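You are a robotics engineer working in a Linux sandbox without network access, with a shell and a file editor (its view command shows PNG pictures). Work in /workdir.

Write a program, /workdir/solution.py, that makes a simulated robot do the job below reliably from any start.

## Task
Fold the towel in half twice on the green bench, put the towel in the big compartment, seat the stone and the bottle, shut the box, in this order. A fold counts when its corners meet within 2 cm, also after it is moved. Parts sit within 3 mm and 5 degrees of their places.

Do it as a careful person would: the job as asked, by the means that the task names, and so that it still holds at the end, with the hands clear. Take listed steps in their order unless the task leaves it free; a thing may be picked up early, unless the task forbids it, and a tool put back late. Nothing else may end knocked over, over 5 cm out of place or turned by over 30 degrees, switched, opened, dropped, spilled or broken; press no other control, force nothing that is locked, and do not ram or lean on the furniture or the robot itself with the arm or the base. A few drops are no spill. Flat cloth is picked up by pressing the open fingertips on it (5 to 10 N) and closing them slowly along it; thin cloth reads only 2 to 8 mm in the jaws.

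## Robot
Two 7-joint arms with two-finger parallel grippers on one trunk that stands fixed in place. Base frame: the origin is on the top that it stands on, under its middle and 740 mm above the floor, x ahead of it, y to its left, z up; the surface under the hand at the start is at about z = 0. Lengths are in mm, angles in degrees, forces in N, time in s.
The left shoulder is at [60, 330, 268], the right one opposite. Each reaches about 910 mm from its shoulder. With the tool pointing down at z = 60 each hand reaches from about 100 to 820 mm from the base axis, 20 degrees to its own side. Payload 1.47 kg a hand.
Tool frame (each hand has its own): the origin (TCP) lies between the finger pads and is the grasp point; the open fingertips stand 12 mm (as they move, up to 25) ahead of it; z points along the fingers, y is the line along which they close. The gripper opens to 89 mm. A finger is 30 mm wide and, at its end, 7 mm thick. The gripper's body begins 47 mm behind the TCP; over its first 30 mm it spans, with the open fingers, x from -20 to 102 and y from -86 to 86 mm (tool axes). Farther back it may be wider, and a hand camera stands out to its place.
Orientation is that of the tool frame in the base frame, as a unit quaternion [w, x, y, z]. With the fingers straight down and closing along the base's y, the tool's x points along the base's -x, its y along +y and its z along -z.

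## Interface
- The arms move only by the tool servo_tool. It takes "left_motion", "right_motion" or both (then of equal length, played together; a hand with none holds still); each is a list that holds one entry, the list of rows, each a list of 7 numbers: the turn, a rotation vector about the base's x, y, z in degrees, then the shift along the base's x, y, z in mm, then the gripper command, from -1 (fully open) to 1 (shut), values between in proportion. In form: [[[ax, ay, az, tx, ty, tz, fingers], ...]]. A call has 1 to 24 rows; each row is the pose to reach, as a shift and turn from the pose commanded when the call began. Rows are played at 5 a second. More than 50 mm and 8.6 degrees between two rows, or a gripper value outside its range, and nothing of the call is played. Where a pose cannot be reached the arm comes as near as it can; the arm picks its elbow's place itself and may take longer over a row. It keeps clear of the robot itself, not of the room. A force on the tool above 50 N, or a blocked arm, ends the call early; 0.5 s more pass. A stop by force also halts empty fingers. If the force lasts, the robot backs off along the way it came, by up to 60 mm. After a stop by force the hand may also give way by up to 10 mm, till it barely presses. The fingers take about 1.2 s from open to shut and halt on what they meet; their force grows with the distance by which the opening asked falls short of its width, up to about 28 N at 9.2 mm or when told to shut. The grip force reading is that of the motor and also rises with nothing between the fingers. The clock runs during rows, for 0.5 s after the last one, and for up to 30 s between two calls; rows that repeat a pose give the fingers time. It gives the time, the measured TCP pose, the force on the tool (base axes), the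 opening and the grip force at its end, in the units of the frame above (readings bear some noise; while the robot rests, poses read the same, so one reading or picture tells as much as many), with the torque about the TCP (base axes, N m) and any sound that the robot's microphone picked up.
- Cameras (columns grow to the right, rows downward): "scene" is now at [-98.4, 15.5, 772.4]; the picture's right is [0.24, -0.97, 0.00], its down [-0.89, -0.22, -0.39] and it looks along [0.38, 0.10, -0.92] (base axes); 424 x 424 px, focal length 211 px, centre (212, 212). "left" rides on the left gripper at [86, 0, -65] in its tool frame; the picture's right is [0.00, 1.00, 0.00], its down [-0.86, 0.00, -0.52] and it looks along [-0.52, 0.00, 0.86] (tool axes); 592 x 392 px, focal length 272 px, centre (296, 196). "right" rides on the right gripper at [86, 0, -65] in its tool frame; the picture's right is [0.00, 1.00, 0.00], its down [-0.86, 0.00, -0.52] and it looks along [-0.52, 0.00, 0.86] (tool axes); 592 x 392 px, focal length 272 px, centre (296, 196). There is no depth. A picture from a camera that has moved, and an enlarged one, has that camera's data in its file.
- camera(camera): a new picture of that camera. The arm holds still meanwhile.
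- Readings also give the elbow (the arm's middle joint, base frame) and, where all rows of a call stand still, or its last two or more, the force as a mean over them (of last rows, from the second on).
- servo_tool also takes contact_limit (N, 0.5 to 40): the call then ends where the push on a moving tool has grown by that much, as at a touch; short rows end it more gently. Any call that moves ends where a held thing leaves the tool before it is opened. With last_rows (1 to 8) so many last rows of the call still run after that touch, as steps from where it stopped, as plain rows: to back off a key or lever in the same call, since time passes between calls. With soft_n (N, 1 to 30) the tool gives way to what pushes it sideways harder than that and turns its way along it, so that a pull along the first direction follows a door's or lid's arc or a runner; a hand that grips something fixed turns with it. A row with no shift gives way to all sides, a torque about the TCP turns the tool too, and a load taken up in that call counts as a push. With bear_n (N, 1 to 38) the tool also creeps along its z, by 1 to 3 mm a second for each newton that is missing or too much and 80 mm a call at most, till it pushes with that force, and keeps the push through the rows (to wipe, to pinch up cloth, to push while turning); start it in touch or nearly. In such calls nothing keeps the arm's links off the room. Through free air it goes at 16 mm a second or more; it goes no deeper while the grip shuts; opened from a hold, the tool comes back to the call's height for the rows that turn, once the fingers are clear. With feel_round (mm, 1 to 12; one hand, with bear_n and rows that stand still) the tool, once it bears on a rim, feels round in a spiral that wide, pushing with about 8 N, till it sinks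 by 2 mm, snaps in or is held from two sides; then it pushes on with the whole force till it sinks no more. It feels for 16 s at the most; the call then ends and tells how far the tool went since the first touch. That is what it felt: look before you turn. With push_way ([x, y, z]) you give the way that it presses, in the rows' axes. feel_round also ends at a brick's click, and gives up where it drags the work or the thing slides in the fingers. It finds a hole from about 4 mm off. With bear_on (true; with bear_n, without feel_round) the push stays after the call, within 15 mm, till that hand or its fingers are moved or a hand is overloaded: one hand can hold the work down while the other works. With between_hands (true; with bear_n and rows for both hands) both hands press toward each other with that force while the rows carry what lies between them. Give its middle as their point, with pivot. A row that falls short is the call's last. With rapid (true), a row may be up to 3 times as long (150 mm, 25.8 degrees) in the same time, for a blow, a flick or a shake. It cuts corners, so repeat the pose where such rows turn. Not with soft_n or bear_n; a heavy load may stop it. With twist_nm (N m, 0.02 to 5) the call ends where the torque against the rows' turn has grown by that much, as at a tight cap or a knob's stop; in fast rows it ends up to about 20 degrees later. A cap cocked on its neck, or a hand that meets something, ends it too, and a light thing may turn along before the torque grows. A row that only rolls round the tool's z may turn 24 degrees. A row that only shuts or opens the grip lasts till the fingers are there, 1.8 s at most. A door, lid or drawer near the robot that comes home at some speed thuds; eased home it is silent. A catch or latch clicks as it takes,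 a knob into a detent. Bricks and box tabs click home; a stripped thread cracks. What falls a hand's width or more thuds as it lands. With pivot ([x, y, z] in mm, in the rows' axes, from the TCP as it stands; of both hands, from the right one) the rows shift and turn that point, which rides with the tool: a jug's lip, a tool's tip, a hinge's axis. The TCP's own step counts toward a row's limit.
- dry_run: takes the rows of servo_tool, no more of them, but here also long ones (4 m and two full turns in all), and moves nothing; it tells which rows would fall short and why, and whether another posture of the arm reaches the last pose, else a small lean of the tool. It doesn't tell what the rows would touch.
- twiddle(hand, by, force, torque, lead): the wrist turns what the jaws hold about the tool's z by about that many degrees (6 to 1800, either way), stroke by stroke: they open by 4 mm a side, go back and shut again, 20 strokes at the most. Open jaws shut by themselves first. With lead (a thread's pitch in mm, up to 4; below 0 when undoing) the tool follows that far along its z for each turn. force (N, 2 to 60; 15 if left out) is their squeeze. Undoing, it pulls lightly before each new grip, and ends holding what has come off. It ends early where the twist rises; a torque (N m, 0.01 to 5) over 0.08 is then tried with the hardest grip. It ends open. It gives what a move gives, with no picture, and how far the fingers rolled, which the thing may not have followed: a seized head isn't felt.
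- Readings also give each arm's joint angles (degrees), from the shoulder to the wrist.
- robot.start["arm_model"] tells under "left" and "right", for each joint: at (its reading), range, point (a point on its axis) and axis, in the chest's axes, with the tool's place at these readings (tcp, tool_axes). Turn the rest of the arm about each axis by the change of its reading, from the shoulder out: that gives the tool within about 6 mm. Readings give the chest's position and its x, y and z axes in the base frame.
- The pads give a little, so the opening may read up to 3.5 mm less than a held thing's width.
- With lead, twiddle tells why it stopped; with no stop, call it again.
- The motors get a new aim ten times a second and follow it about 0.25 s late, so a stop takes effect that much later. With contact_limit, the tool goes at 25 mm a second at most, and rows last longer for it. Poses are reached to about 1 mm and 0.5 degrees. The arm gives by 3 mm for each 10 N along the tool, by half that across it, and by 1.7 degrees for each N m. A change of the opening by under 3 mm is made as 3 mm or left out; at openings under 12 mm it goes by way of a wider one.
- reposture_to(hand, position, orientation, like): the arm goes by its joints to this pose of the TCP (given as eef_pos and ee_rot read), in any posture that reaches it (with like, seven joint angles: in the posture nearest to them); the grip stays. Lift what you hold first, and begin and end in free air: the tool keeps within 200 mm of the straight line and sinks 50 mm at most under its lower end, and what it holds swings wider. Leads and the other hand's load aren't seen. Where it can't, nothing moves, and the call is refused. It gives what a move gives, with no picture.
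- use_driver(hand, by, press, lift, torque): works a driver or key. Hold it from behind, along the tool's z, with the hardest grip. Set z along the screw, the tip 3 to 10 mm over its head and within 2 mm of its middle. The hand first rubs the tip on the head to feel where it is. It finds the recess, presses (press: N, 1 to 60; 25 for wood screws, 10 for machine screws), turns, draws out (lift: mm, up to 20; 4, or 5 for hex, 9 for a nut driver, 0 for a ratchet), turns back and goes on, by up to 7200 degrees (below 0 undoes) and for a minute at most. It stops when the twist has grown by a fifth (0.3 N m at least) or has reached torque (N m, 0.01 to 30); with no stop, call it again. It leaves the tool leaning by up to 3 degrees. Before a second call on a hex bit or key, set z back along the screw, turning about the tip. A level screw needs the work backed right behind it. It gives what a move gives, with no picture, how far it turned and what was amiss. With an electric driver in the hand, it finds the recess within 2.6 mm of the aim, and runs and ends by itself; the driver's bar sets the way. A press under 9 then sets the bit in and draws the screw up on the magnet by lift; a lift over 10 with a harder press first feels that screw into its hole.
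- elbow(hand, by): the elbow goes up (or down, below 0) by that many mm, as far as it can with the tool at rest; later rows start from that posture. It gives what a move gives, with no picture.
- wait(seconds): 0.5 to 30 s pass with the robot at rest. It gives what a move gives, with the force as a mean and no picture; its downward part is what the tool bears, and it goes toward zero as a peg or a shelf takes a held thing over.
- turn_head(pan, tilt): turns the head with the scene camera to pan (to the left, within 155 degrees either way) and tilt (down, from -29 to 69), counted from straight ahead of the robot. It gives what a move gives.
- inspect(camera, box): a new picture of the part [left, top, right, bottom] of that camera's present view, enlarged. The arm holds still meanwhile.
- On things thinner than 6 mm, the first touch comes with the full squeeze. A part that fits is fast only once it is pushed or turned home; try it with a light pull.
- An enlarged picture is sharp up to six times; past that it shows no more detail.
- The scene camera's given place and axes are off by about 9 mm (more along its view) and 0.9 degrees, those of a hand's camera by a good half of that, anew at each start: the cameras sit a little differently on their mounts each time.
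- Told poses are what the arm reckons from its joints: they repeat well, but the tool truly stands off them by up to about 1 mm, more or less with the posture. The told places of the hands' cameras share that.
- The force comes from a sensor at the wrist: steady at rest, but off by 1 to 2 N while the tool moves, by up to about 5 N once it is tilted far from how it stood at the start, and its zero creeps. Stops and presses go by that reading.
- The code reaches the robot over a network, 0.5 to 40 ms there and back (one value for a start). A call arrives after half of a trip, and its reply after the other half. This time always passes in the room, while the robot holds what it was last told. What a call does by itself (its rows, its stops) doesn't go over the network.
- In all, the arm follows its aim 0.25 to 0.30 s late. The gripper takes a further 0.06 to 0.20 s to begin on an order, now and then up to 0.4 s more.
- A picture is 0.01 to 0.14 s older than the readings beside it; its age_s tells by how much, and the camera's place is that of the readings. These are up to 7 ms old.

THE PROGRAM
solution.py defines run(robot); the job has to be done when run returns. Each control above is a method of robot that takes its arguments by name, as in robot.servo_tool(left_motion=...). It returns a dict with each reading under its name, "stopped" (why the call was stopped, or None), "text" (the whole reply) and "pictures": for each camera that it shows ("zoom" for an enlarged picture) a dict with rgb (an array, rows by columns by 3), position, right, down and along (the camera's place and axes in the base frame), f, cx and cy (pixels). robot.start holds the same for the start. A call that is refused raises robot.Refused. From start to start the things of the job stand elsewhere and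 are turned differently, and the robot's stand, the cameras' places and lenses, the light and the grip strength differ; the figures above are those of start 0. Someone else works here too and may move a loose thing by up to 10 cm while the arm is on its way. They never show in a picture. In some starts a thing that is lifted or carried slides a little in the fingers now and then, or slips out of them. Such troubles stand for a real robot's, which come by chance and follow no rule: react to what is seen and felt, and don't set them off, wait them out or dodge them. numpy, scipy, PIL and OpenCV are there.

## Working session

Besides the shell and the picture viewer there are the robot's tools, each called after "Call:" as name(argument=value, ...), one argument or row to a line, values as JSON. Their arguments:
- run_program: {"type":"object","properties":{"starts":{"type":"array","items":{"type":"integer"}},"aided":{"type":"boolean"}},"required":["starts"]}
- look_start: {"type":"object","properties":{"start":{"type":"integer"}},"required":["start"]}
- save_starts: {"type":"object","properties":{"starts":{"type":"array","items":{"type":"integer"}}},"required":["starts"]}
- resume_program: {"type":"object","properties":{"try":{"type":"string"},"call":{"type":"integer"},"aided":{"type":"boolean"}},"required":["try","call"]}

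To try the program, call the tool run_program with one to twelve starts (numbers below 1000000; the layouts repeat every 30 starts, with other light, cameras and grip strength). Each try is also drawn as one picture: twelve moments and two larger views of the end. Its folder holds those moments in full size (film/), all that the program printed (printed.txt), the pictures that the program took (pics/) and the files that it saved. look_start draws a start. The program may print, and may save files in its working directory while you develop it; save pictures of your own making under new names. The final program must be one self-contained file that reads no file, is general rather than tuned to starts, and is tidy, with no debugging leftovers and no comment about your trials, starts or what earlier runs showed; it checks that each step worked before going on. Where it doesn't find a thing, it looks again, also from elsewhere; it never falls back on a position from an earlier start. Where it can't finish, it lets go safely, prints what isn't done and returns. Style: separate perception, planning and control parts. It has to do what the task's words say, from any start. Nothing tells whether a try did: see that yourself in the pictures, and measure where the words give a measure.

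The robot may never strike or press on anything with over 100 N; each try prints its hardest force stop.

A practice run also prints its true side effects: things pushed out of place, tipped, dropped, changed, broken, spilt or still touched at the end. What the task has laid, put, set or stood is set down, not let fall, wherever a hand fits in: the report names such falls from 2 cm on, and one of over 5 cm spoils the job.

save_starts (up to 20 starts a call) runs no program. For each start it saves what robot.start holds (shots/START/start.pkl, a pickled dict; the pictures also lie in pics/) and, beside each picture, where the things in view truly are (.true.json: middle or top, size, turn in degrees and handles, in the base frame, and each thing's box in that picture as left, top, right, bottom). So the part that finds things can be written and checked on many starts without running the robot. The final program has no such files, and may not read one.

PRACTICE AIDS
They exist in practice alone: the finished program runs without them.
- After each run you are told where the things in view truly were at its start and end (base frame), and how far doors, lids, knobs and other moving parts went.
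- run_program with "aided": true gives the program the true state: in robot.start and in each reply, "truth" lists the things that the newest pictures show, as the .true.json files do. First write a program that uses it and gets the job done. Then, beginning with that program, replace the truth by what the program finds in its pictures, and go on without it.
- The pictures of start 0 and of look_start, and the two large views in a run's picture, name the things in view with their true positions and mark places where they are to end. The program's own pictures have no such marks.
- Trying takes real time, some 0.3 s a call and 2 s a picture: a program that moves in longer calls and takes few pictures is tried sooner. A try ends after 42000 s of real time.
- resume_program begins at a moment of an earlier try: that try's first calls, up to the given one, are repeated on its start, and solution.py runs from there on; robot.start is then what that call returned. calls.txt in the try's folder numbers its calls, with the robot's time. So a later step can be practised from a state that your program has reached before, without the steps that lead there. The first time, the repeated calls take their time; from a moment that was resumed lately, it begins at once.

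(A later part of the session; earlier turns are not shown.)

```bash
cd /workdir && cat dev/sa.py; for s in 150 152 153 154 156 158 160 161; do echo == $s; grep -h "COURSE Stroke(kind='stow'\|TOWEL tips\|TOWEL loosed\|TOWEL felt\|FEEL\|INSIDE\|TOWEL carried\|bitten \[" runs/191_start$s/log.txt | sed 's/Stroke(kind=//; s/width=150.0, length=300.0//; s/, lean=0.0//' | cut -c1-150 | awk '/stow/{p=1} p' | head -22; done
```

```text
import sys,glob,re,numpy as np
# stow analysis: L1 absolute, L2..L4 relative to L1; x into the cloth, y towards the tips' side
for d in sorted(sum([glob.glob(f'/workdir/runs/{r}_start*') for r in sys.argv[2:]],[]),key=lambda d:(d.split('_')[0],int(d.split('start')[1]))):
    on=False; out=[]; pre=None; order=None; f=lambda v:','.join(str(int(round(x))) for x in v)
    for l in open(d+'/log.txt'):
        m=re.search(r'TOWEL (\w+).*?(\[\[.*\]\]) (\d+) (\d+)',l)
        if 'COURSE' in l:
            on="'stow'" in l
            if "'flip'" in l: side=-1 if 'offsets=(-' in l else 1
            if on and order: K=pre[order]*[-1,-side,1]; out.append('pre '+' '.join(f((k-K[0])[:2]) for k in K[1:]))
        if on and 'bitten [' in l and 'TOWEL' not in l: out.append('w'+l.split('[(')[1].split(',')[0])
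        if m:
            K=np.array(eval(m[2]),float)
            if m[1]=='seen': pre=K
            if m[1]=='peeled': i=np.argsort(-K[:,0]); order=sorted(i[:2],key=lambda k:pre[k,2])+sorted(i[2:],key=lambda k:-pre[k,2])
            elif on and order and re.match(sys.argv[1],m[1]):
                K=K[order]*[1,side,1]; out.append(f'| {m[1][:3]} ({f(K[0])}) '+' '.join(f(k-K[0]) for k in K[1:])+f' ={m[4]}')
    print(d.split('/')[-1].replace('start',''),' '.join(out))
== 150
[300 456s] COURSE 'stow', offsets=(-65.0,), ) (Jaw(hand='left', side=1),) 8.56 [[402.0, 414.0, 276.0]] [243.6 -70.  323.2]
[309 470s] FEEL 0.0 0.79
[310 470s] TOWEL tips top 20 [[6,0,1],[12,-2,11],[-1,-13,4],[4,1,4]] 11 18
[313 476s] FEEL 0.79 4.36
[316 478s] TOWEL felt top 20 [[6,0,1],[11,-2,9],[-1,-13,4],[4,1,4]] 9 16
[326 491s] bitten [(7.3, 11.6)]
[329 498s] TOWEL carried top 257 [[-13,59,211],[45,20,238],[-15,46,230],[-21,52,228]] 20 75
[336 508s] TOWEL loosed top 39 [[15,-5,7],[6,-6,39],[2,-17,9],[3,-7,9]] 13 33
[348 529s] FEEL 20.0 0.75
[349 530s] TOWEL tips top 31 [[14,-2,7],[2,0,22],[-1,-9,7],[2,0,7]] 12 19
[352 536s] FEEL 6.75 3.52
[356 542s] FEEL 6.75 3.92
[359 544s] TOWEL felt top 31 [[14,-2,7],[2,0,17],[-2,-9,7],[1,1,7]] 10 17
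[367 553s] INSIDE 1.73 23314.84
== 152
[252 356s] COURSE 'stow', offsets=(-65.0,), ) (Jaw(hand='right', side=1),) 12.6 [[303.0, -65.0, 284.0]] [410.8 233.9 254.5]
[276 384s] COURSE 'stow', offsets=(-65.0,), ) (Jaw(hand='right', side=1),) 37.7 [[301.0, -64.0, 283.0]] [410.8 233.9 254.5]
[285 398s] FEEL 0.0 1.08
[286 399s] TOWEL tips top 17 [[8,-4,7],[1,0,1],[0,-2,3],[3,0,3]] 3 10
[289 405s] FEEL 1.08 4.99
[292 407s] TOWEL felt top 17 [[8,-4,7],[1,0,1],[0,-2,2],[3,-1,3]] 3 10
[305 425s] bitten [(6.1, 17.3)]
[307 429s] TOWEL carried top 257 [[25,57,255],[-26,49,217],[-20,52,220],[-25,50,221]] 6 64
[314 440s] TOWEL loosed top 62 [[1,-94,37],[44,-32,45],[40,-32,40],[19,-33,62]] 30 76
[349 494s] bitten [(4.9, 27.7)]
[383 566s] bitten [(2.9, 7.6)]
[413 626s] bitten [(2.9, 7.7)]
[532 813s] bitten [(2.9, 28.4)]
[563 853s] COURSE 'stow', offsets=(-65.0,), ) (Jaw(hand='right', side=-1),) 9.16 [[397.0, -49.0, 260.0]] [351.2 237.  254.9]
[572 868s] FEEL 0.0 0.96
[573 868s] TOWEL tips top 29 [[4,3,1],[19,-3,9],[3,-11,4],[4,-6,4]] 10 18
[576 873s] FEEL 0.96 3.64
[580 879s] FEEL 0.96 3.8
[583 881s] TOWEL felt top 29 [[4,3,1],[19,-2,9],[3,-11,4],[4,-6,3]] 9 19
[593 894s] bitten [(11.9, 23.8)]
[610 914s] COURSE 'stow', offsets=(-65.0,), ) (Jaw(hand='right', side=-1),) 34.16 [[388.0, -69.0, 260.0]] [351.2 237.  254.9]
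[619 928s] FEEL 0.0 1.16
== 153
[237 355s] COURSE 'stow', offsets=(-65.0,), ) (Jaw(hand='right', side=1),) 7.95 [[464.0, -137.0, 266.0]] [208.7 135.  344.5]
[246 369s] FEEL 0.0 1.07
[247 370s] TOWEL tips top 19 [[7,-7,7],[1,0,1],[0,0,3],[2,0,5]] 3 10
[250 375s] FEEL 1.07 4.8
[253 377s] TOWEL felt top 19 [[7,-7,7],[1,0,1],[0,0,3],[2,0,5]] 3 10
[263 390s] bitten [(9.6, 24.2)]
[280 410s] COURSE 'stow', offsets=(-65.0,), ) (Jaw(hand='right', side=1),) 32.95 [[459.0, -156.0, 264.0]] [208.7 135.  344.5]
[289 425s] FEEL 0.0 1.09
[290 426s] TOWEL tips top 27 [[2,-8,10],[7,-11,1],[-2,-11,1],[0,-7,4]] 6 11
[293 431s] FEEL 1.09 4.49
[296 434s] TOWEL felt top 23 [[2,-6,5],[6,-10,1],[-4,-9,1],[-1,-5,2]] 5 10
[309 452s] bitten [(7.2, 17.6)]
[312 457s] TOWEL carried top 247 [[-31,24,226],[-29,37,217],[-32,31,210],[-33,26,217]] 9 17
[319 468s] TOWEL loosed top 39 [[-15,-21,16],[-1,-10,7],[-17,-19,7],[-18,-17,9]] 8 20
[331 488s] FEEL 20.0 1.12
[332 489s] TOWEL tips top 26 [[5,-4,22],[26,-9,7],[21,0,7],[4,0,17]] 10 26
[335 494s] FEEL 7.12 3.06
[339 500s] FEEL 7.12 3.16
[343 506s] FEEL 7.12 3.13
[346 508s] TOWEL felt top 26 [[-2,-5,10],[24,-11,7],[21,-2,7],[-5,-3,7]] 9 30
[380 564s] bitten [(5.2, 3.7)]
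[408 613s] bitten [(2.3, 28.2)]
== 154
[257 393s] COURSE 'stow', offsets=(65.0,), ) (Jaw(hand='right', side=-1),) 7.95 [[425.0, -462.0, -272.0]] [ 280.3   83.4 -312.2]
[266 408s] FEEL 0.0 1.09
[267 408s] TOWEL tips top 31 [[10,8,1],[16,7,6],[-2,15,7],[12,-1,2]] 9 22
[270 413s] FEEL 1.09 2.99
[274 419s] FEEL 1.09 3.18
[278 425s] FEEL 1.09 2.48
[281 428s] TOWEL felt top 31 [[10,8,1],[16,7,5],[-2,16,6],[11,-1,2]] 9 22
[307 467s] bitten [(2.4, 8.5)]
[335 518s] bitten [(3.2, 5.0)]
[364 573s] bitten [(2.8, 6.3)]
[392 626s] bitten [(3.2, 3.5)]
[461 749s] bitten [(2.8, 4.8)]
[571 912s] bitten [(3.2, 28.0)]
[609 972s] bitten [(3.2, 8.9)]
[637 1022s] bitten [(2.8, 6.8)]
[668 1092s] bitten [(2.8, 5.1)]
[761 1223s] bitten [(8.0, 26.2)]
[791 1259s] COURSE 'stow', offsets=(65.0,), ) (Jaw(hand='right', side=-1),) 7.95 [[423.0, -350.0, -261.0]] [ 280.3   83.4 -312.2]
[800 1274s] FEEL 0.0 0.98
[801 1275s] TOWEL tips top 27 [[10,5,18],[4,0,1],[2,2,4],[2,11,18]] 10 21
[804 1280s] FEEL 0.98 4.7
[807 1282s] TOWEL felt top 27 [[9,4,16],[4,0,1],[2,2,4],[1,10,16]] 10 19
== 156
[431 698s] COURSE 'stow', offsets=(65.0,), ) (Jaw(hand='right', side=-1),) 8.45 [[443.0, -367.0, -257.0]] [ 153.3   40.6 -342. ]
[440 713s] FEEL 0.0 1.49
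[441 714s] TOWEL tips top 18 [[7,2,7],[5,2,1],[32,10,3],[-1,5,3]] 7 33
[444 719s] FEEL 1.49 4.15
[447 721s] TOWEL felt top 18 [[6,1,8],[5,2,1],[32,10,3],[-1,5,3]] 7 33
[457 733s] bitten [(5.9, 20.3)]
[460 740s] TOWEL carried top 260 [[-11,-70,247],[-25,-37,217],[-10,-57,213],[-32,-51,218]] 23 46
[467 750s] TOWEL loosed top 40 [[-9,1,11],[-8,14,7],[11,6,7],[-17,6,7]] 12 28
[479 770s] FEEL 20.0 1.18
[480 771s] TOWEL tips top 29 [[1,0,9],[8,13,7],[29,6,7],[-1,2,7]] 15 31
[483 776s] FEEL 7.18 3.9
[486 778s] TOWEL felt top 29 [[1,0,10],[8,13,7],[29,6,7],[-1,3,7]] 14 30
[494 788s] INSIDE -0.3 23947.66
== 158
[283 429s] COURSE 'stow', offsets=(-65.0,), ) (Jaw(hand='right', side=1),) 8.99 [[392.0, -81.0, 282.0]] [246.8 160.8 276.6]
[292 443s] FEEL 0.0 1.08
[293 444s] TOWEL tips top 17 [[14,-2,7],[3,-1,1],[0,-5,2],[10,0,4]] 6 15
[296 450s] FEEL 1.08 4.4
[299 452s] TOWEL felt top 17 [[14,-2,6],[3,0,1],[0,-5,2],[10,1,3]] 6 15
[309 465s] bitten [(6.4, 16.5)]
[312 470s] TOWEL carried top 256 [[23,59,250],[-21,46,211],[-19,46,218],[-20,56,227]] 14 61
[319 480s] TOWEL loosed top 38 [[8,-5,26],[17,-14,7],[6,-12,8],[6,-5,11]] 11 23
[332 502s] FEEL 62.0 0.88
[333 503s] TOWEL tips top 29 [[2,-1,13],[15,-15,7],[1,-4,7],[1,2,10]] 7 22
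[336 508s] FEEL 6.88 3.89
[339 510s] TOWEL felt top 29 [[1,-1,11],[15,-15,7],[-1,-4,7],[0,1,9]] 5 22
[347 519s] INSIDE -0.19 23750.0
== 160
[213 319s] COURSE 'stow', offsets=(-65.0,), ) (Jaw(hand='right', side=1),) 8.44 [[421.0, -25.0, 272.0]] [306.1 190.7 250.4]
[222 333s] FEEL 0.0 0.77
[223 334s] TOWEL tips top 18 [[11,-10,9],[1,-6,1],[-2,-3,3],[4,1,8]] 9 16
[226 339s] FEEL 0.77 4.31
[229 341s] TOWEL felt top 18 [[11,-9,8],[1,-6,1],[-2,-3,3],[4,1,7]] 8 15
[239 355s] bitten [(6.2, 12.8)]
[242 361s] TOWEL carried top 255 [[8,57,254],[-14,48,223],[-15,54,231],[-19,56,237]] 9 39
[249 371s] TOWEL loosed top 41 [[1,-12,18],[4,-17,7],[-1,-11,7],[-1,-6,8]] 7 13
[261 391s] FEEL 20.0 0.7
[262 392s] TOWEL tips top 35 [[3,-10,11],[4,-22,7],[1,-5,7],[0,0,8]] 6 22
[265 397s] FEEL 6.7 3.79
[268 399s] TOWEL felt top 35 [[3,-9,11],[4,-22,7],[1,-5,7],[0,0,8]] 6 22
[276 408s] INSIDE -7.65 23435.94
== 161
[234 383s] COURSE 'stow', offsets=(-65.0,), ) (Jaw(hand='right', side=1),) 10.68 [[419.0, -116.0, 276.0]] [ 359.9 -618.9  206.1]
[243 397s] FEEL 0.0 0.87
[244 398s] TOWEL tips top 24 [[7,-1,3],[1,-4,1],[3,-15,15],[12,-25,9]] 15 25
[247 403s] FEEL 0.87 3.22
[251 409s] FEEL 0.87 2.09
[255 415s] FEEL 0.87 3.83
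[258 417s] TOWEL felt top 23 [[7,-2,3],[0,-4,1],[3,-13,12],[12,-24,8]] 15 25
[268 431s] bitten [(7.5, 23.4)]
[271 438s] TOWEL carried top 257 [[-13,60,225],[-19,55,218],[17,50,257],[-7,38,240]] 27 53
[278 448s] TOWEL loosed top 34 [[9,-6,17],[8,-11,7],[-3,-14,26],[-1,-29,9]] 17 26
[290 469s] FEEL 62.0 1.0
[291 470s] TOWEL tips top 29 [[22,0,11],[22,-14,7],[6,-9,21],[0,-27,21]] 19 36
[294 476s] FEEL 7.0 1.79
[298 482s] FEEL 7.0 -0.04
[302 488s] FEEL 7.0 1.76
[305 490s] TOWEL felt top 28 [[22,0,9],[22,-14,7],[3,-11,14],[-6,-29,17]] 20 41
```

```bash
cd /workdir && ls shots | head -30 && ls shots/0 shots/0/pics && python3 - <<'EOF'
import cv2,numpy as np,glob
ims=[]
for s in range(20):
    f=sorted(glob.glob(f'/workdir/shots/{s}/pics/*scene.png'))[0]
    im=cv2.resize(cv2.imread(f),(380,380),interpolation=cv2.INTER_AREA); cv2.putText(im,str(s),(5,25),0,0.8,(0,255,255),2); ims.append(im)
cv2.imwrite('/workdir/dev/m.png',np.vstack([np.hstack(ims[i:i+5]) for i in range(0,20,5)]))
EOF
```

```text
0
1
10
11
12
13
14
15
16
17
18
19
2
3
4
5
6
7
8
9
shots/0:
pics
start.pkl

shots/0/pics:
000_left.json
000_left.png
000_left.true.json
000_right.json
000_right.png
000_right.true.json
000_scene.json
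000_scene.png
000_scene.true.json
```

View /workdir/dev/m.png

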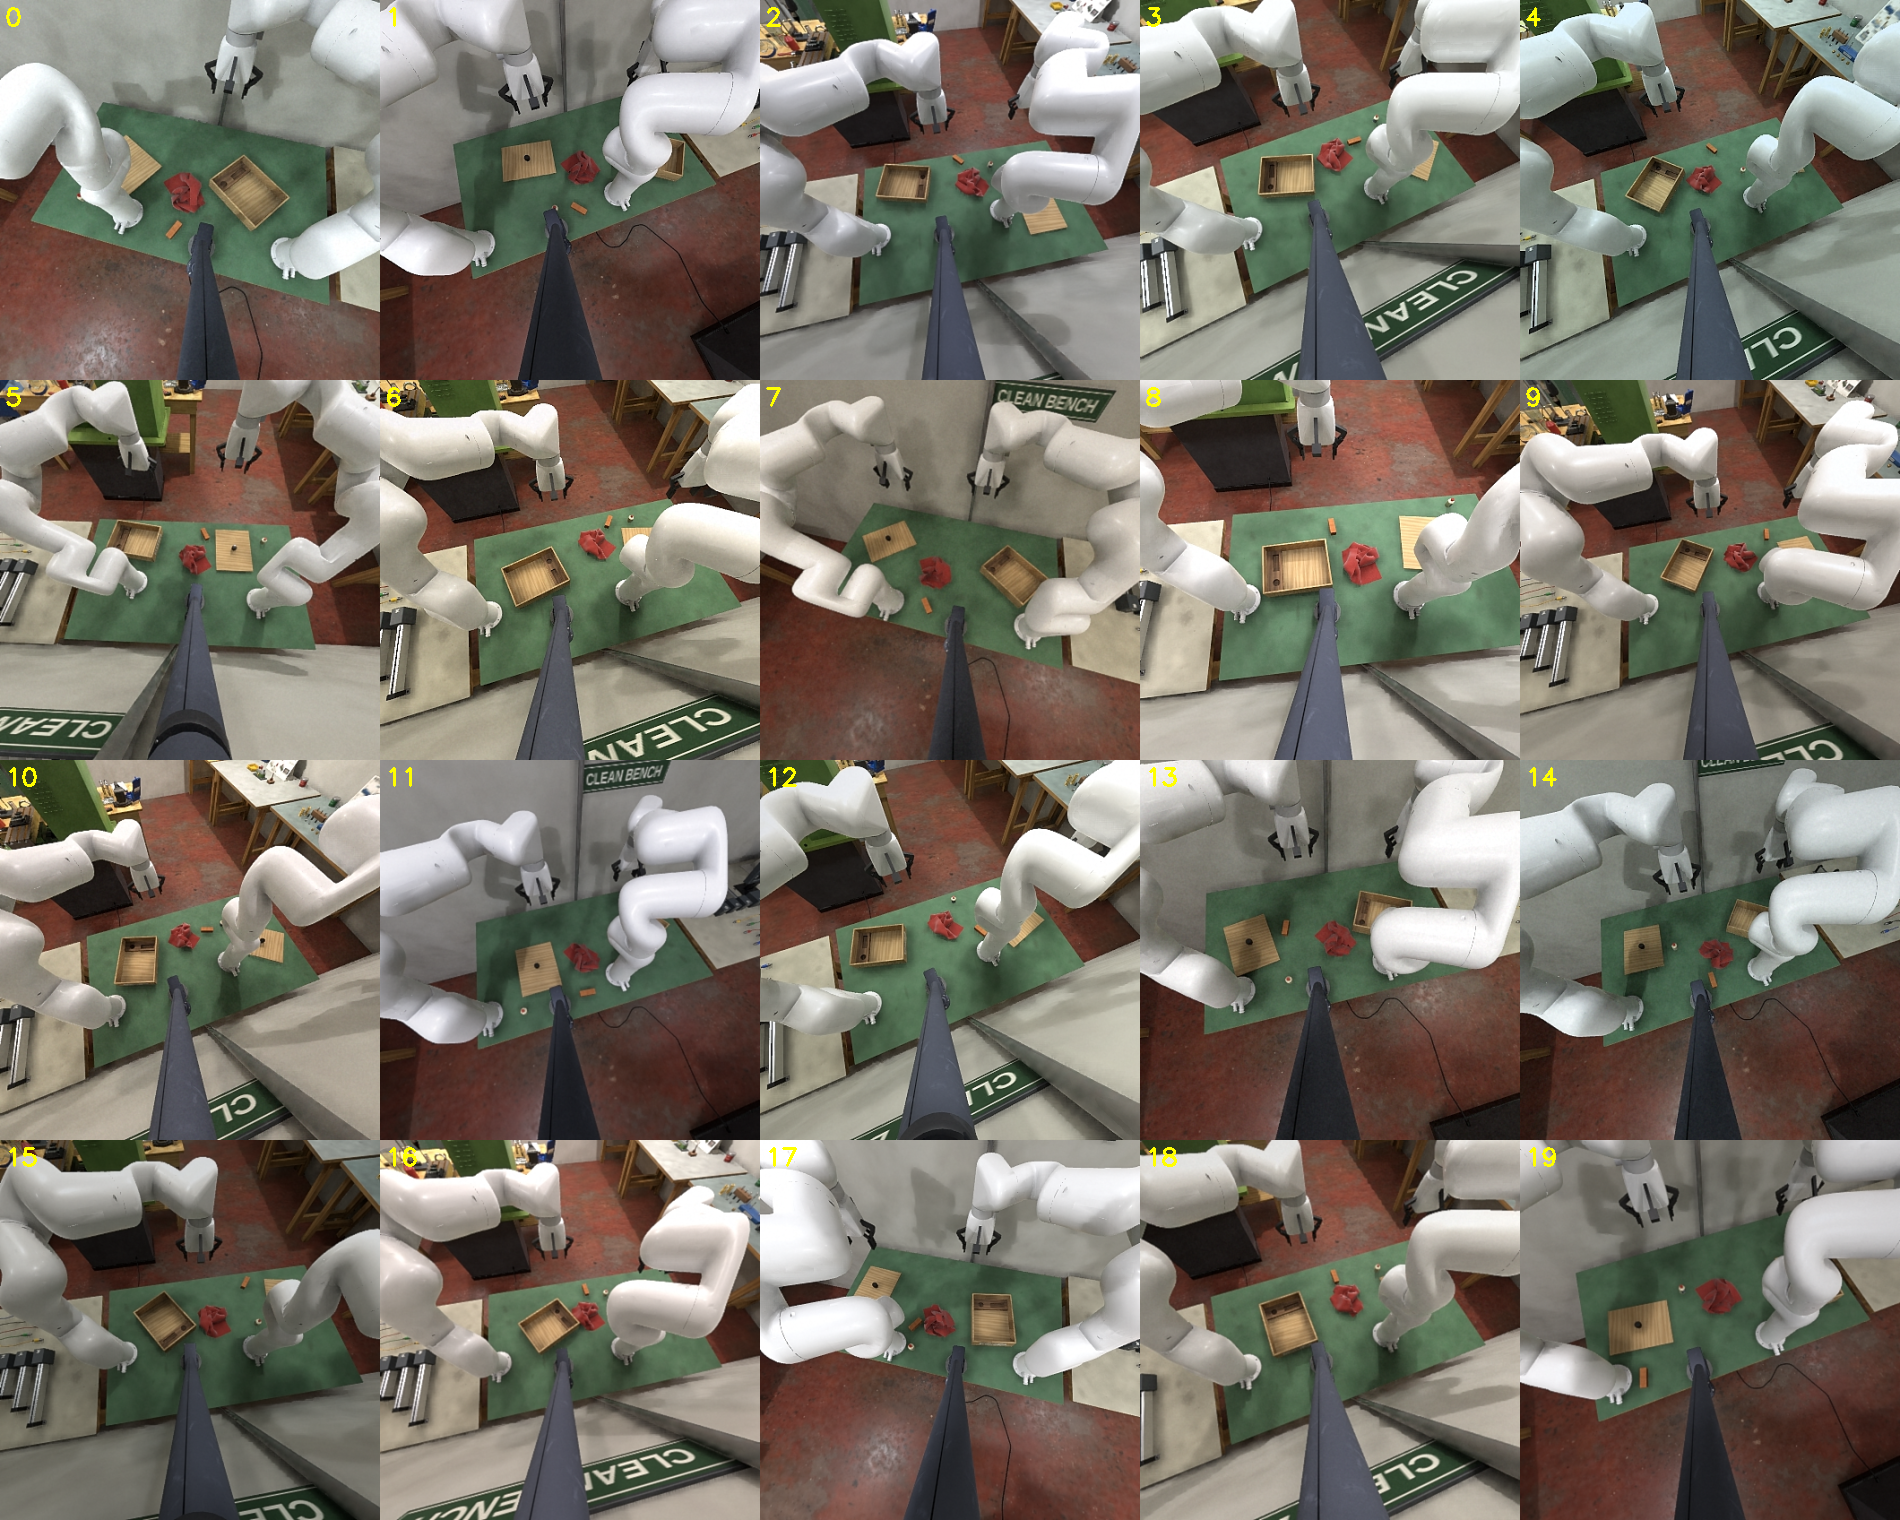

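```bash
cd /workdir && for f in $(ls dev/e[2-7][0-9].py); do echo "$f $(wc -l <$f) $(grep -o '^def [a-z_0-9]*\|^Folder\.[a-z_]*\|^[A-Z_]* =' $f | tr '\n' ' ' | sed 's/def //g' | cut -c1-110)"; done; cat dev/e70.py dev/e71.py | cut -c1-220
```

```text
dev/e20.py 26 probe run 
dev/e21.py 49 flip2 run 
dev/e22.py 26 run 
dev/e23.py 15 run 
dev/e24.py 17 run 
dev/e30.py 33 land_halve run 
dev/e31.py 48 level_axes  hook  spin hang_up watch turntable take_lowest run 
dev/e32.py 13 watch run 
dev/e33.py 27 watch rel slow_spin take_wing run 
dev/e34.py 30 find_folded run 
dev/e35.py 18 scene_at run 
dev/e36.py 19 run 
dev/e37.py 23 state_of flip_and_stow run 
dev/e38.py 16 run 
dev/e39.py 11 run 
dev/e40.py 15 safe_play run 
dev/e41.py 44 MEET =  hand_pose ease shots first_bite STANCES = run 
dev/e42.py 28 knife scene_at jplay jshut run 
dev/e43.py 13 run 
dev/e44.py 22 pin page run 
dev/e45.py 16 corner_frames stand run 
dev/e46.py 23 rear BOX = page run 
dev/e47.py 8  run 
dev/e48.py 33 rear BOX = where page run 
dev/e49.py 33  hand_pose TOP = safe three hang trace_down run 
dev/e50.py 12 clamp run 
dev/e51.py 52 TOP = jaw_sheet finger_offset hem_depth side film trace2 rolled swap cross_hang run 
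dev/e52.py 17 trace2 NCOL = run 
dev/e53.py 14 NCOL = MEET = level shots run 
dev/e54.py 14 handover run NCOL = 
dev/e55.py 9 run 
dev/e60.py 19 START = VARS = _u1 Folder.let_go Folder._clear peek 
dev/e61.py 20 START = VARS = _u1 Folder.let_go Folder._clear 
dev/e62.py 14 run NCOL = CASES = 
dev/e63.py 37 PEEK = _h2 Folder._halve Folder.let_go _sfa Folder._spread_from_air 
dev/e64.py 15 run NCOL = 
dev/e65.py 1 
dev/e66.py 7 run CASES = 
dev/e67.py 2 WIPE = 
dev/e68.py 31 WIPE = FLIP_AIM = STACK = _stow Folder._stow 
dev/e69.py 31 CC = _stow Folder._stow 
dev/e70.py 33 WIDE = FIRST = LANE = end_hold folded_holds _ff1 _stow Folder._stow LIMIT = 
dev/e71.py 43 PIN = FLIP_AIM = end_hold folded_holds _ff1 _stow Folder._stow LIMIT = 
dev/e72.py 58 PIN = FLIP_AIM = end_hold folded_holds _ff1 boxat _stow Folder._stow LIMIT = 
dev/e73.py 3 FLIP_RELEASE = LIMIT = 
dev/e74.py 22 LIMIT = _feel3 Folder._feel _check3 Folder._check_tips 
dev/e75.py 1 LIMIT = 
WIDE = START in (0, 3, 4, 6, 8, 15)
FIRST = 70.0 if WIDE else 56.0; PIN = FIRST - 10
LANE = 75.0 if START % 4 in (0, 3) else 55.0
BITES["stow"] = Rub(FIRST, 0.0, 0.55, 4.0, 8.0)
Stroke.frames = lambda s, st, along: [placed(st, along, o) for o in s.offsets]
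_way, _lifts, _rel = Stroke.way.fget, Stroke.lifts.fget, Stroke.release.fget
Stroke.way = property(lambda s: ((125.0, 215.0), (120.0, 155.0), (70.0, 112.0), (15.0, 75.0), (PIN - 68, 34.0), (PIN - 76, 14.0)) if s.kind == 'stow' else _way(s))
Stroke.lifts = property(lambda s: ((25.0, 0.0, 70.0), (85.0, 0.0, 130.0), (100.0, 0.0, 215.0)) if s.kind == 'stow' else _lifts(s))
Stroke.release = property(lambda s: (PIN, PIN / 2) if s.kind == 'stow' else _rel(s))
def end_hold(tips, side): return Hold(STOW, [placed(placed(tips, 0., 0., 45 * side), PIN - FIRST / 2, -side * LANE)])
_nh = Stroke.next_holds
Stroke.next_holds = lambda s, fr: [end_hold(*s.tips(fr), s.side)] if s.kind == 'flip' else _nh(s, fr)
_fh = folded_holds
def folded_holds(towel, stroke, station):
    h = _fh(towel, stroke, station); _S['side'] = stroke.side
    return [end_hold(placed(placed(h[0].bites[0], 0., 0., -90.), -TIPS_DEPTH), stroke.side)] if h and stroke.kind == 'flip' else h
_ff = StrokePlanner._free_frames
def _ff1(s, stroke):
    a, b, c = _ff(s, stroke); return (a - [0, 0, 45.] if stroke is STOW else a), b, c
StrokePlanner._free_frames = _ff1
def _stow(self, course):
    st = course.station; side = _S['side']
    tw("carried", self.state[0]); peek2("carried", self)
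    self._glide([np.c_[placed(s, 0., side * (75 - LANE)), s[:, 3:]] for s in course.lay], 16.0, settle=1)
    self._check_grip()
    self.eyes.look(self.hands[0]); tw("laid", st)
    self._release(STOW); peek2("released", self); tw("released", st)
    fr = placed(st, -45., side * 50.)[None]; self._glide([PAT.state(fr, 0., 80.)], 20.); self._play([self.state], [0.])
    self._glide([PAT.state(fr, 0., 45.)], 20.); self._glide([PAT.state(fr, 0., 10.)], 6., contact_limit=6.)
    self._glide([self._at_height(80.0)], 15.0); peek2("patted", self); tw("patted", st)
    return STOW, st
Folder._stow = _stow
LIMIT = 900
FIRST, LANE = (56.0, 55.0) if START in (0, 3, 4, 6, 8, 15) else (48.0, 45.0)
PIN = FIRST - 8
FLIP_AIM = (7.0, 3.0)
BITES["stow"] = Rub(FIRST, 0.0, 0.55, 4.0, 8.0)
Stroke.frames = lambda s, st, along: [placed(st, along, o) for o in s.offsets]
_way, _lifts, _rel = Stroke.way.fget, Stroke.lifts.fget, Stroke.release.fget
Stroke.way = property(lambda s: ((125.0, 215.0), (120.0, 155.0), (70.0, 112.0), (15.0, 75.0), (PIN - 76, 45.0), (PIN - 72, 14.0)) if s.kind == 'stow' else _way(s))
Stroke.lifts = property(lambda s: ((25.0, 0.0, 70.0), (85.0, 0.0, 130.0), (100.0, 0.0, 215.0)) if s.kind == 'stow' else _lifts(s))
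Stroke.release = property(lambda s: (PIN, PIN / 2) if s.kind == 'stow' else _rel(s))
def end_hold(tips, side): return Hold(STOW, [placed(placed(tips, 0., 0., 45 * side), PIN - FIRST / 2, -side * LANE)])
_nh = Stroke.next_holds
Stroke.next_holds = lambda s, fr: [end_hold(*s.tips(fr), s.side)] if s.kind == 'flip' else _nh(s, fr)
_fh = folded_holds
def folded_holds(towel, stroke, station):
    h = _fh(towel, stroke, station); _S['side'] = stroke.side
    return [end_hold(placed(placed(h[0].bites[0], 0., 0., -90.), -TIPS_DEPTH), stroke.side)] if h and stroke.kind == 'flip' else h
_ff = StrokePlanner._free_frames
def _ff1(s, stroke):
    a, b, c = _ff(s, stroke); return (a - [0, 0, 45.] if stroke is STOW else a), b, c
StrokePlanner._free_frames = _ff1

def _stow(self, course):
    st = course.station; side = _S['side']; hand = self.hands[0]
    lay = [np.c_[placed(s, 0., side * (75 - LANE)), s[:, 3:]] for s in [course.carry[-1], *course.lay]]
    def at(along, h): return np.c_[placed(st, along, side * (75 - LANE))[None], [h], [0.]]
    for k in range(3):
        high = (START // 2 + k) % 2
        peek2("carried", self)
        self._glide(lay[1:4] + ([at(PIN - 74, 40.)] if high else [at(PIN - 92, 52.), at(PIN - 90, 30.), at(PIN - 72, 14.)]), 16.0, settle=1)
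        self._check_grip()
        self._release(STOW); peek2("released", self); tw("rH_" if high else "rL_", st)
        fr = placed(st, -45., side * 50.)[None]; self._glide([PAT.state(fr, 0., 80.)], 20.); self._play([self.state], [0.])
        self._glide([PAT.state(fr, 0., 45.)], 20.); self._glide([PAT.state(fr, 0., 10.)], 6., contact_limit=6.)
        self._glide([self._at_height(80.0)], 15.0); peek2("patted", self); D = tw("patted", st)
        if k == 2 or D[5] > 90: break
        K = Rect(st[:2], st[2], (0, 0)).inward(KK()); rub = BITES["stow"]
        fr = placed(st, max(K[:, 0].min() - 8, -66.) + FIRST / 2, np.median(K[:, 1]) - side * LANE)[None]
        self._glide([rub.state(fr, FIRST, 80.)], 20.); self._play([self.state], [FIRST])
        self._rub(fr, self._level(fr, rub, self._touch(fr, rub))); self._play([self.state] * 3); note("bitten", [(self.arms.width(hand), 0)])
        self._glide([at(10., 70.), at(60., 150.), at(60., 225.), lay[0]], 25., settle=2)
    return STOW, st
Folder._stow = _stow
LIMIT = 900
```

```bash
cd /workdir && cat dev/fs.py; python3 dev/fs.py bitten:-1,carried,loosed,felt:-1 191_start150 191_start158 191_start160 191_start156
```

```text
import sys,glob,cv2,numpy as np
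# fs.py "tag:idx,tag:idx" RUN...
rows=[]
for r in sys.argv[2:]:
    row=[]
    for t in sys.argv[1].split(','):
        t,i=(t.split(':')+['0'])[:2]; fs=sorted(glob.glob(f'/workdir/runs/{r}/f[0-9]*_{t}.png'))
        im=cv2.imread(fs[int(i)]) if len(fs)>int(i) else np.zeros((256,256,3),np.uint8)
        if not row: cv2.putText(im,r.replace('start',''),(150,20),0,.6,(0,255,255))
        row.append(im)
    rows.append(np.hstack(row))
k=max(1,7//len(row)); rows+=[0*rows[0]]*(-len(rows)%k)
cv2.imwrite('/workdir/dev/m.png',np.vstack([np.hstack(rows[i:i+k]) for i in range(0,len(rows),k)]))
```

View /workdir/dev/m.png

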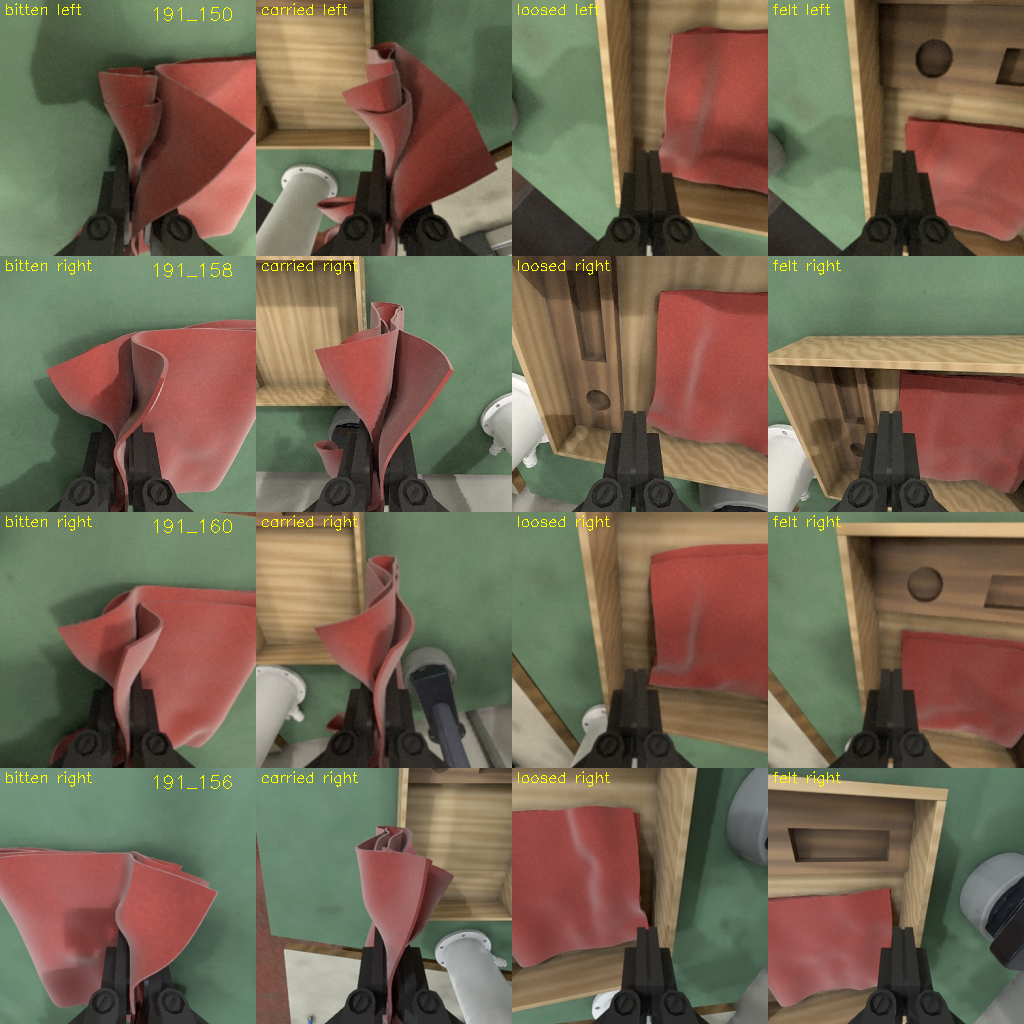

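```bash
cd /workdir && sed -n 20,58p dev/e72.py | cut -c1-250; grep -n "DRAG_FROM" -B3 -A8 src_v7/j_folder.py | cut -c1-200 | head -40; grep -l "dragged" runs/1*/log.txt | cut -d/ -f2 | cut -d_ -f1 | uniq -c
```

```text
StrokePlanner._free_frames = _ff1
def boxat(): t = _S['truth']['cleaning kit box']; return np.array(t['centre'][:2], float)
def _stow(self, course):
    st = course.station; side = _S['side']; hand = self.hands[0]
    def at(along, h, y=0., tilt=0.): return np.c_[placed(st, along, side * y)[None], [h], [tilt]]
    def see(tag): peek2(tag, self); tw(tag, st); note('BOX', boxat() - b0)
    peek2("carried", self); b0 = boxat()
    self._glide(course.lay, 16.0, settle=1)
    self._check_grip()
    ops = np.r_[5., 10., 16., 16., 20., 24., 28., 33., 38., 42., 48., 56.]
    self._play([at(-39 - o / 2, np.interp(o, (16, 28, 42, 56), (14, 36, 62, 85))) for o in ops], ops)
    see("released")
    w = Rub(14., 80., -.5, -5., 3.); fr = placed(st, 0., side * 40.)[None]
    self._glide([w.state(fr, 14., 85.)], 20.); self._play([self.state], [14.])
    self._glide([w.state(fr, 14., 44.)], 20., settle=2); self._glide([w.state(fr, 14., 12.)], 6., contact_limit=4.)
    self._play([w.state(fr, 14., 11.)] * 5, bear_n=3.)
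    z = 11. + (self.arms.pose(hand).point - self.stance[0].pose(self.state[0], 14.).point)[2]; note('Z', z)
    self.state = w.state(fr, 14., z); fr = placed(st, 38., side * 24.)[None]
    self._glide([w.state(fr, 14., z)], 5., settle=1, bear_n=3.)
    see("dragged")
    self._play([w.state(fr, o, z) for o in w.openings], w.openings, bear_n=4.)
    self._glide([self._at_height(85.0)], 15.0); see("wiped2")
    K = Rect(st[:2], st[2], (0, 0)).inward(KK()) * [1, side]; C = np.array([K[:, 0].min(), K[:, 1].max()])
    if C[0] < -75 or C[1] > 80: return STOW, st
    self._play([self.state], [0.]); out = []
    for d in (40., 20., 14., 8., None):
        fr = (placed(placed(st, C[0], side * C[1], -45. * side), d - 7) if d else placed(st, -52., -side * 20.))[None]
        if d is None or (C[0] + (d - 7) * .707 < -56 or C[1] - (d - 7) * .707 > 56): tilt = -12.
        else: tilt = 0.
        if d is None: break
        S = lambda h: np.c_[fr, [h], [tilt]]
        self._glide([S(max(self.state[0, 3], 35.))], 20.); self._glide([S(25.)], 20., settle=2); self._glide([S(11.)], 6., contact_limit=4.)
        self._play([S(10.)] * 7, bear_n=3.); out.append((d, tilt, round(self._tip_height(), 1)))
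        self._glide([S(35.)], 20.)
    note('PROBE', out, np.sort((K - C) @ [.707, -.707]))
    self._glide([self._at_height(85.0)], 15.0); see("patted")
    return STOW, st
Folder._stow = _stow
LIMIT = 900
326-        peek2("loosed", self); tw("loosed", station)
327-        if norm(stack - station) > 45:
328-            raise Trouble("the towel did not come down flat")
329:        if norm(stack - station) > DRAG_FROM:
330-            start, goal = (stroke.frames(frame, 70.0)[0] for frame in (stack, station))
331-            self._hover(start, PAT, 70.0)
332-            self._touch(start[None], PAT, BOX_FLOOR + 4.0)
333-            self._play([self._at_height(self._tip_height())] * 6, bear_n=2.0)
334-            self.state = self._at_height(self._tip_height())
335-            self._glide([PAT.state(goal[None], 0.0, self.state[0, 3])], 4.0, settle=1, bear_n=2.0)
336-            self._glide([self._at_height(50.0)], 20.0)
337-        self._wipe(placed(station, 83.0, 45.0 * stroke.side), WIPES["stow"], BOX_FLOOR)
     11 187
```

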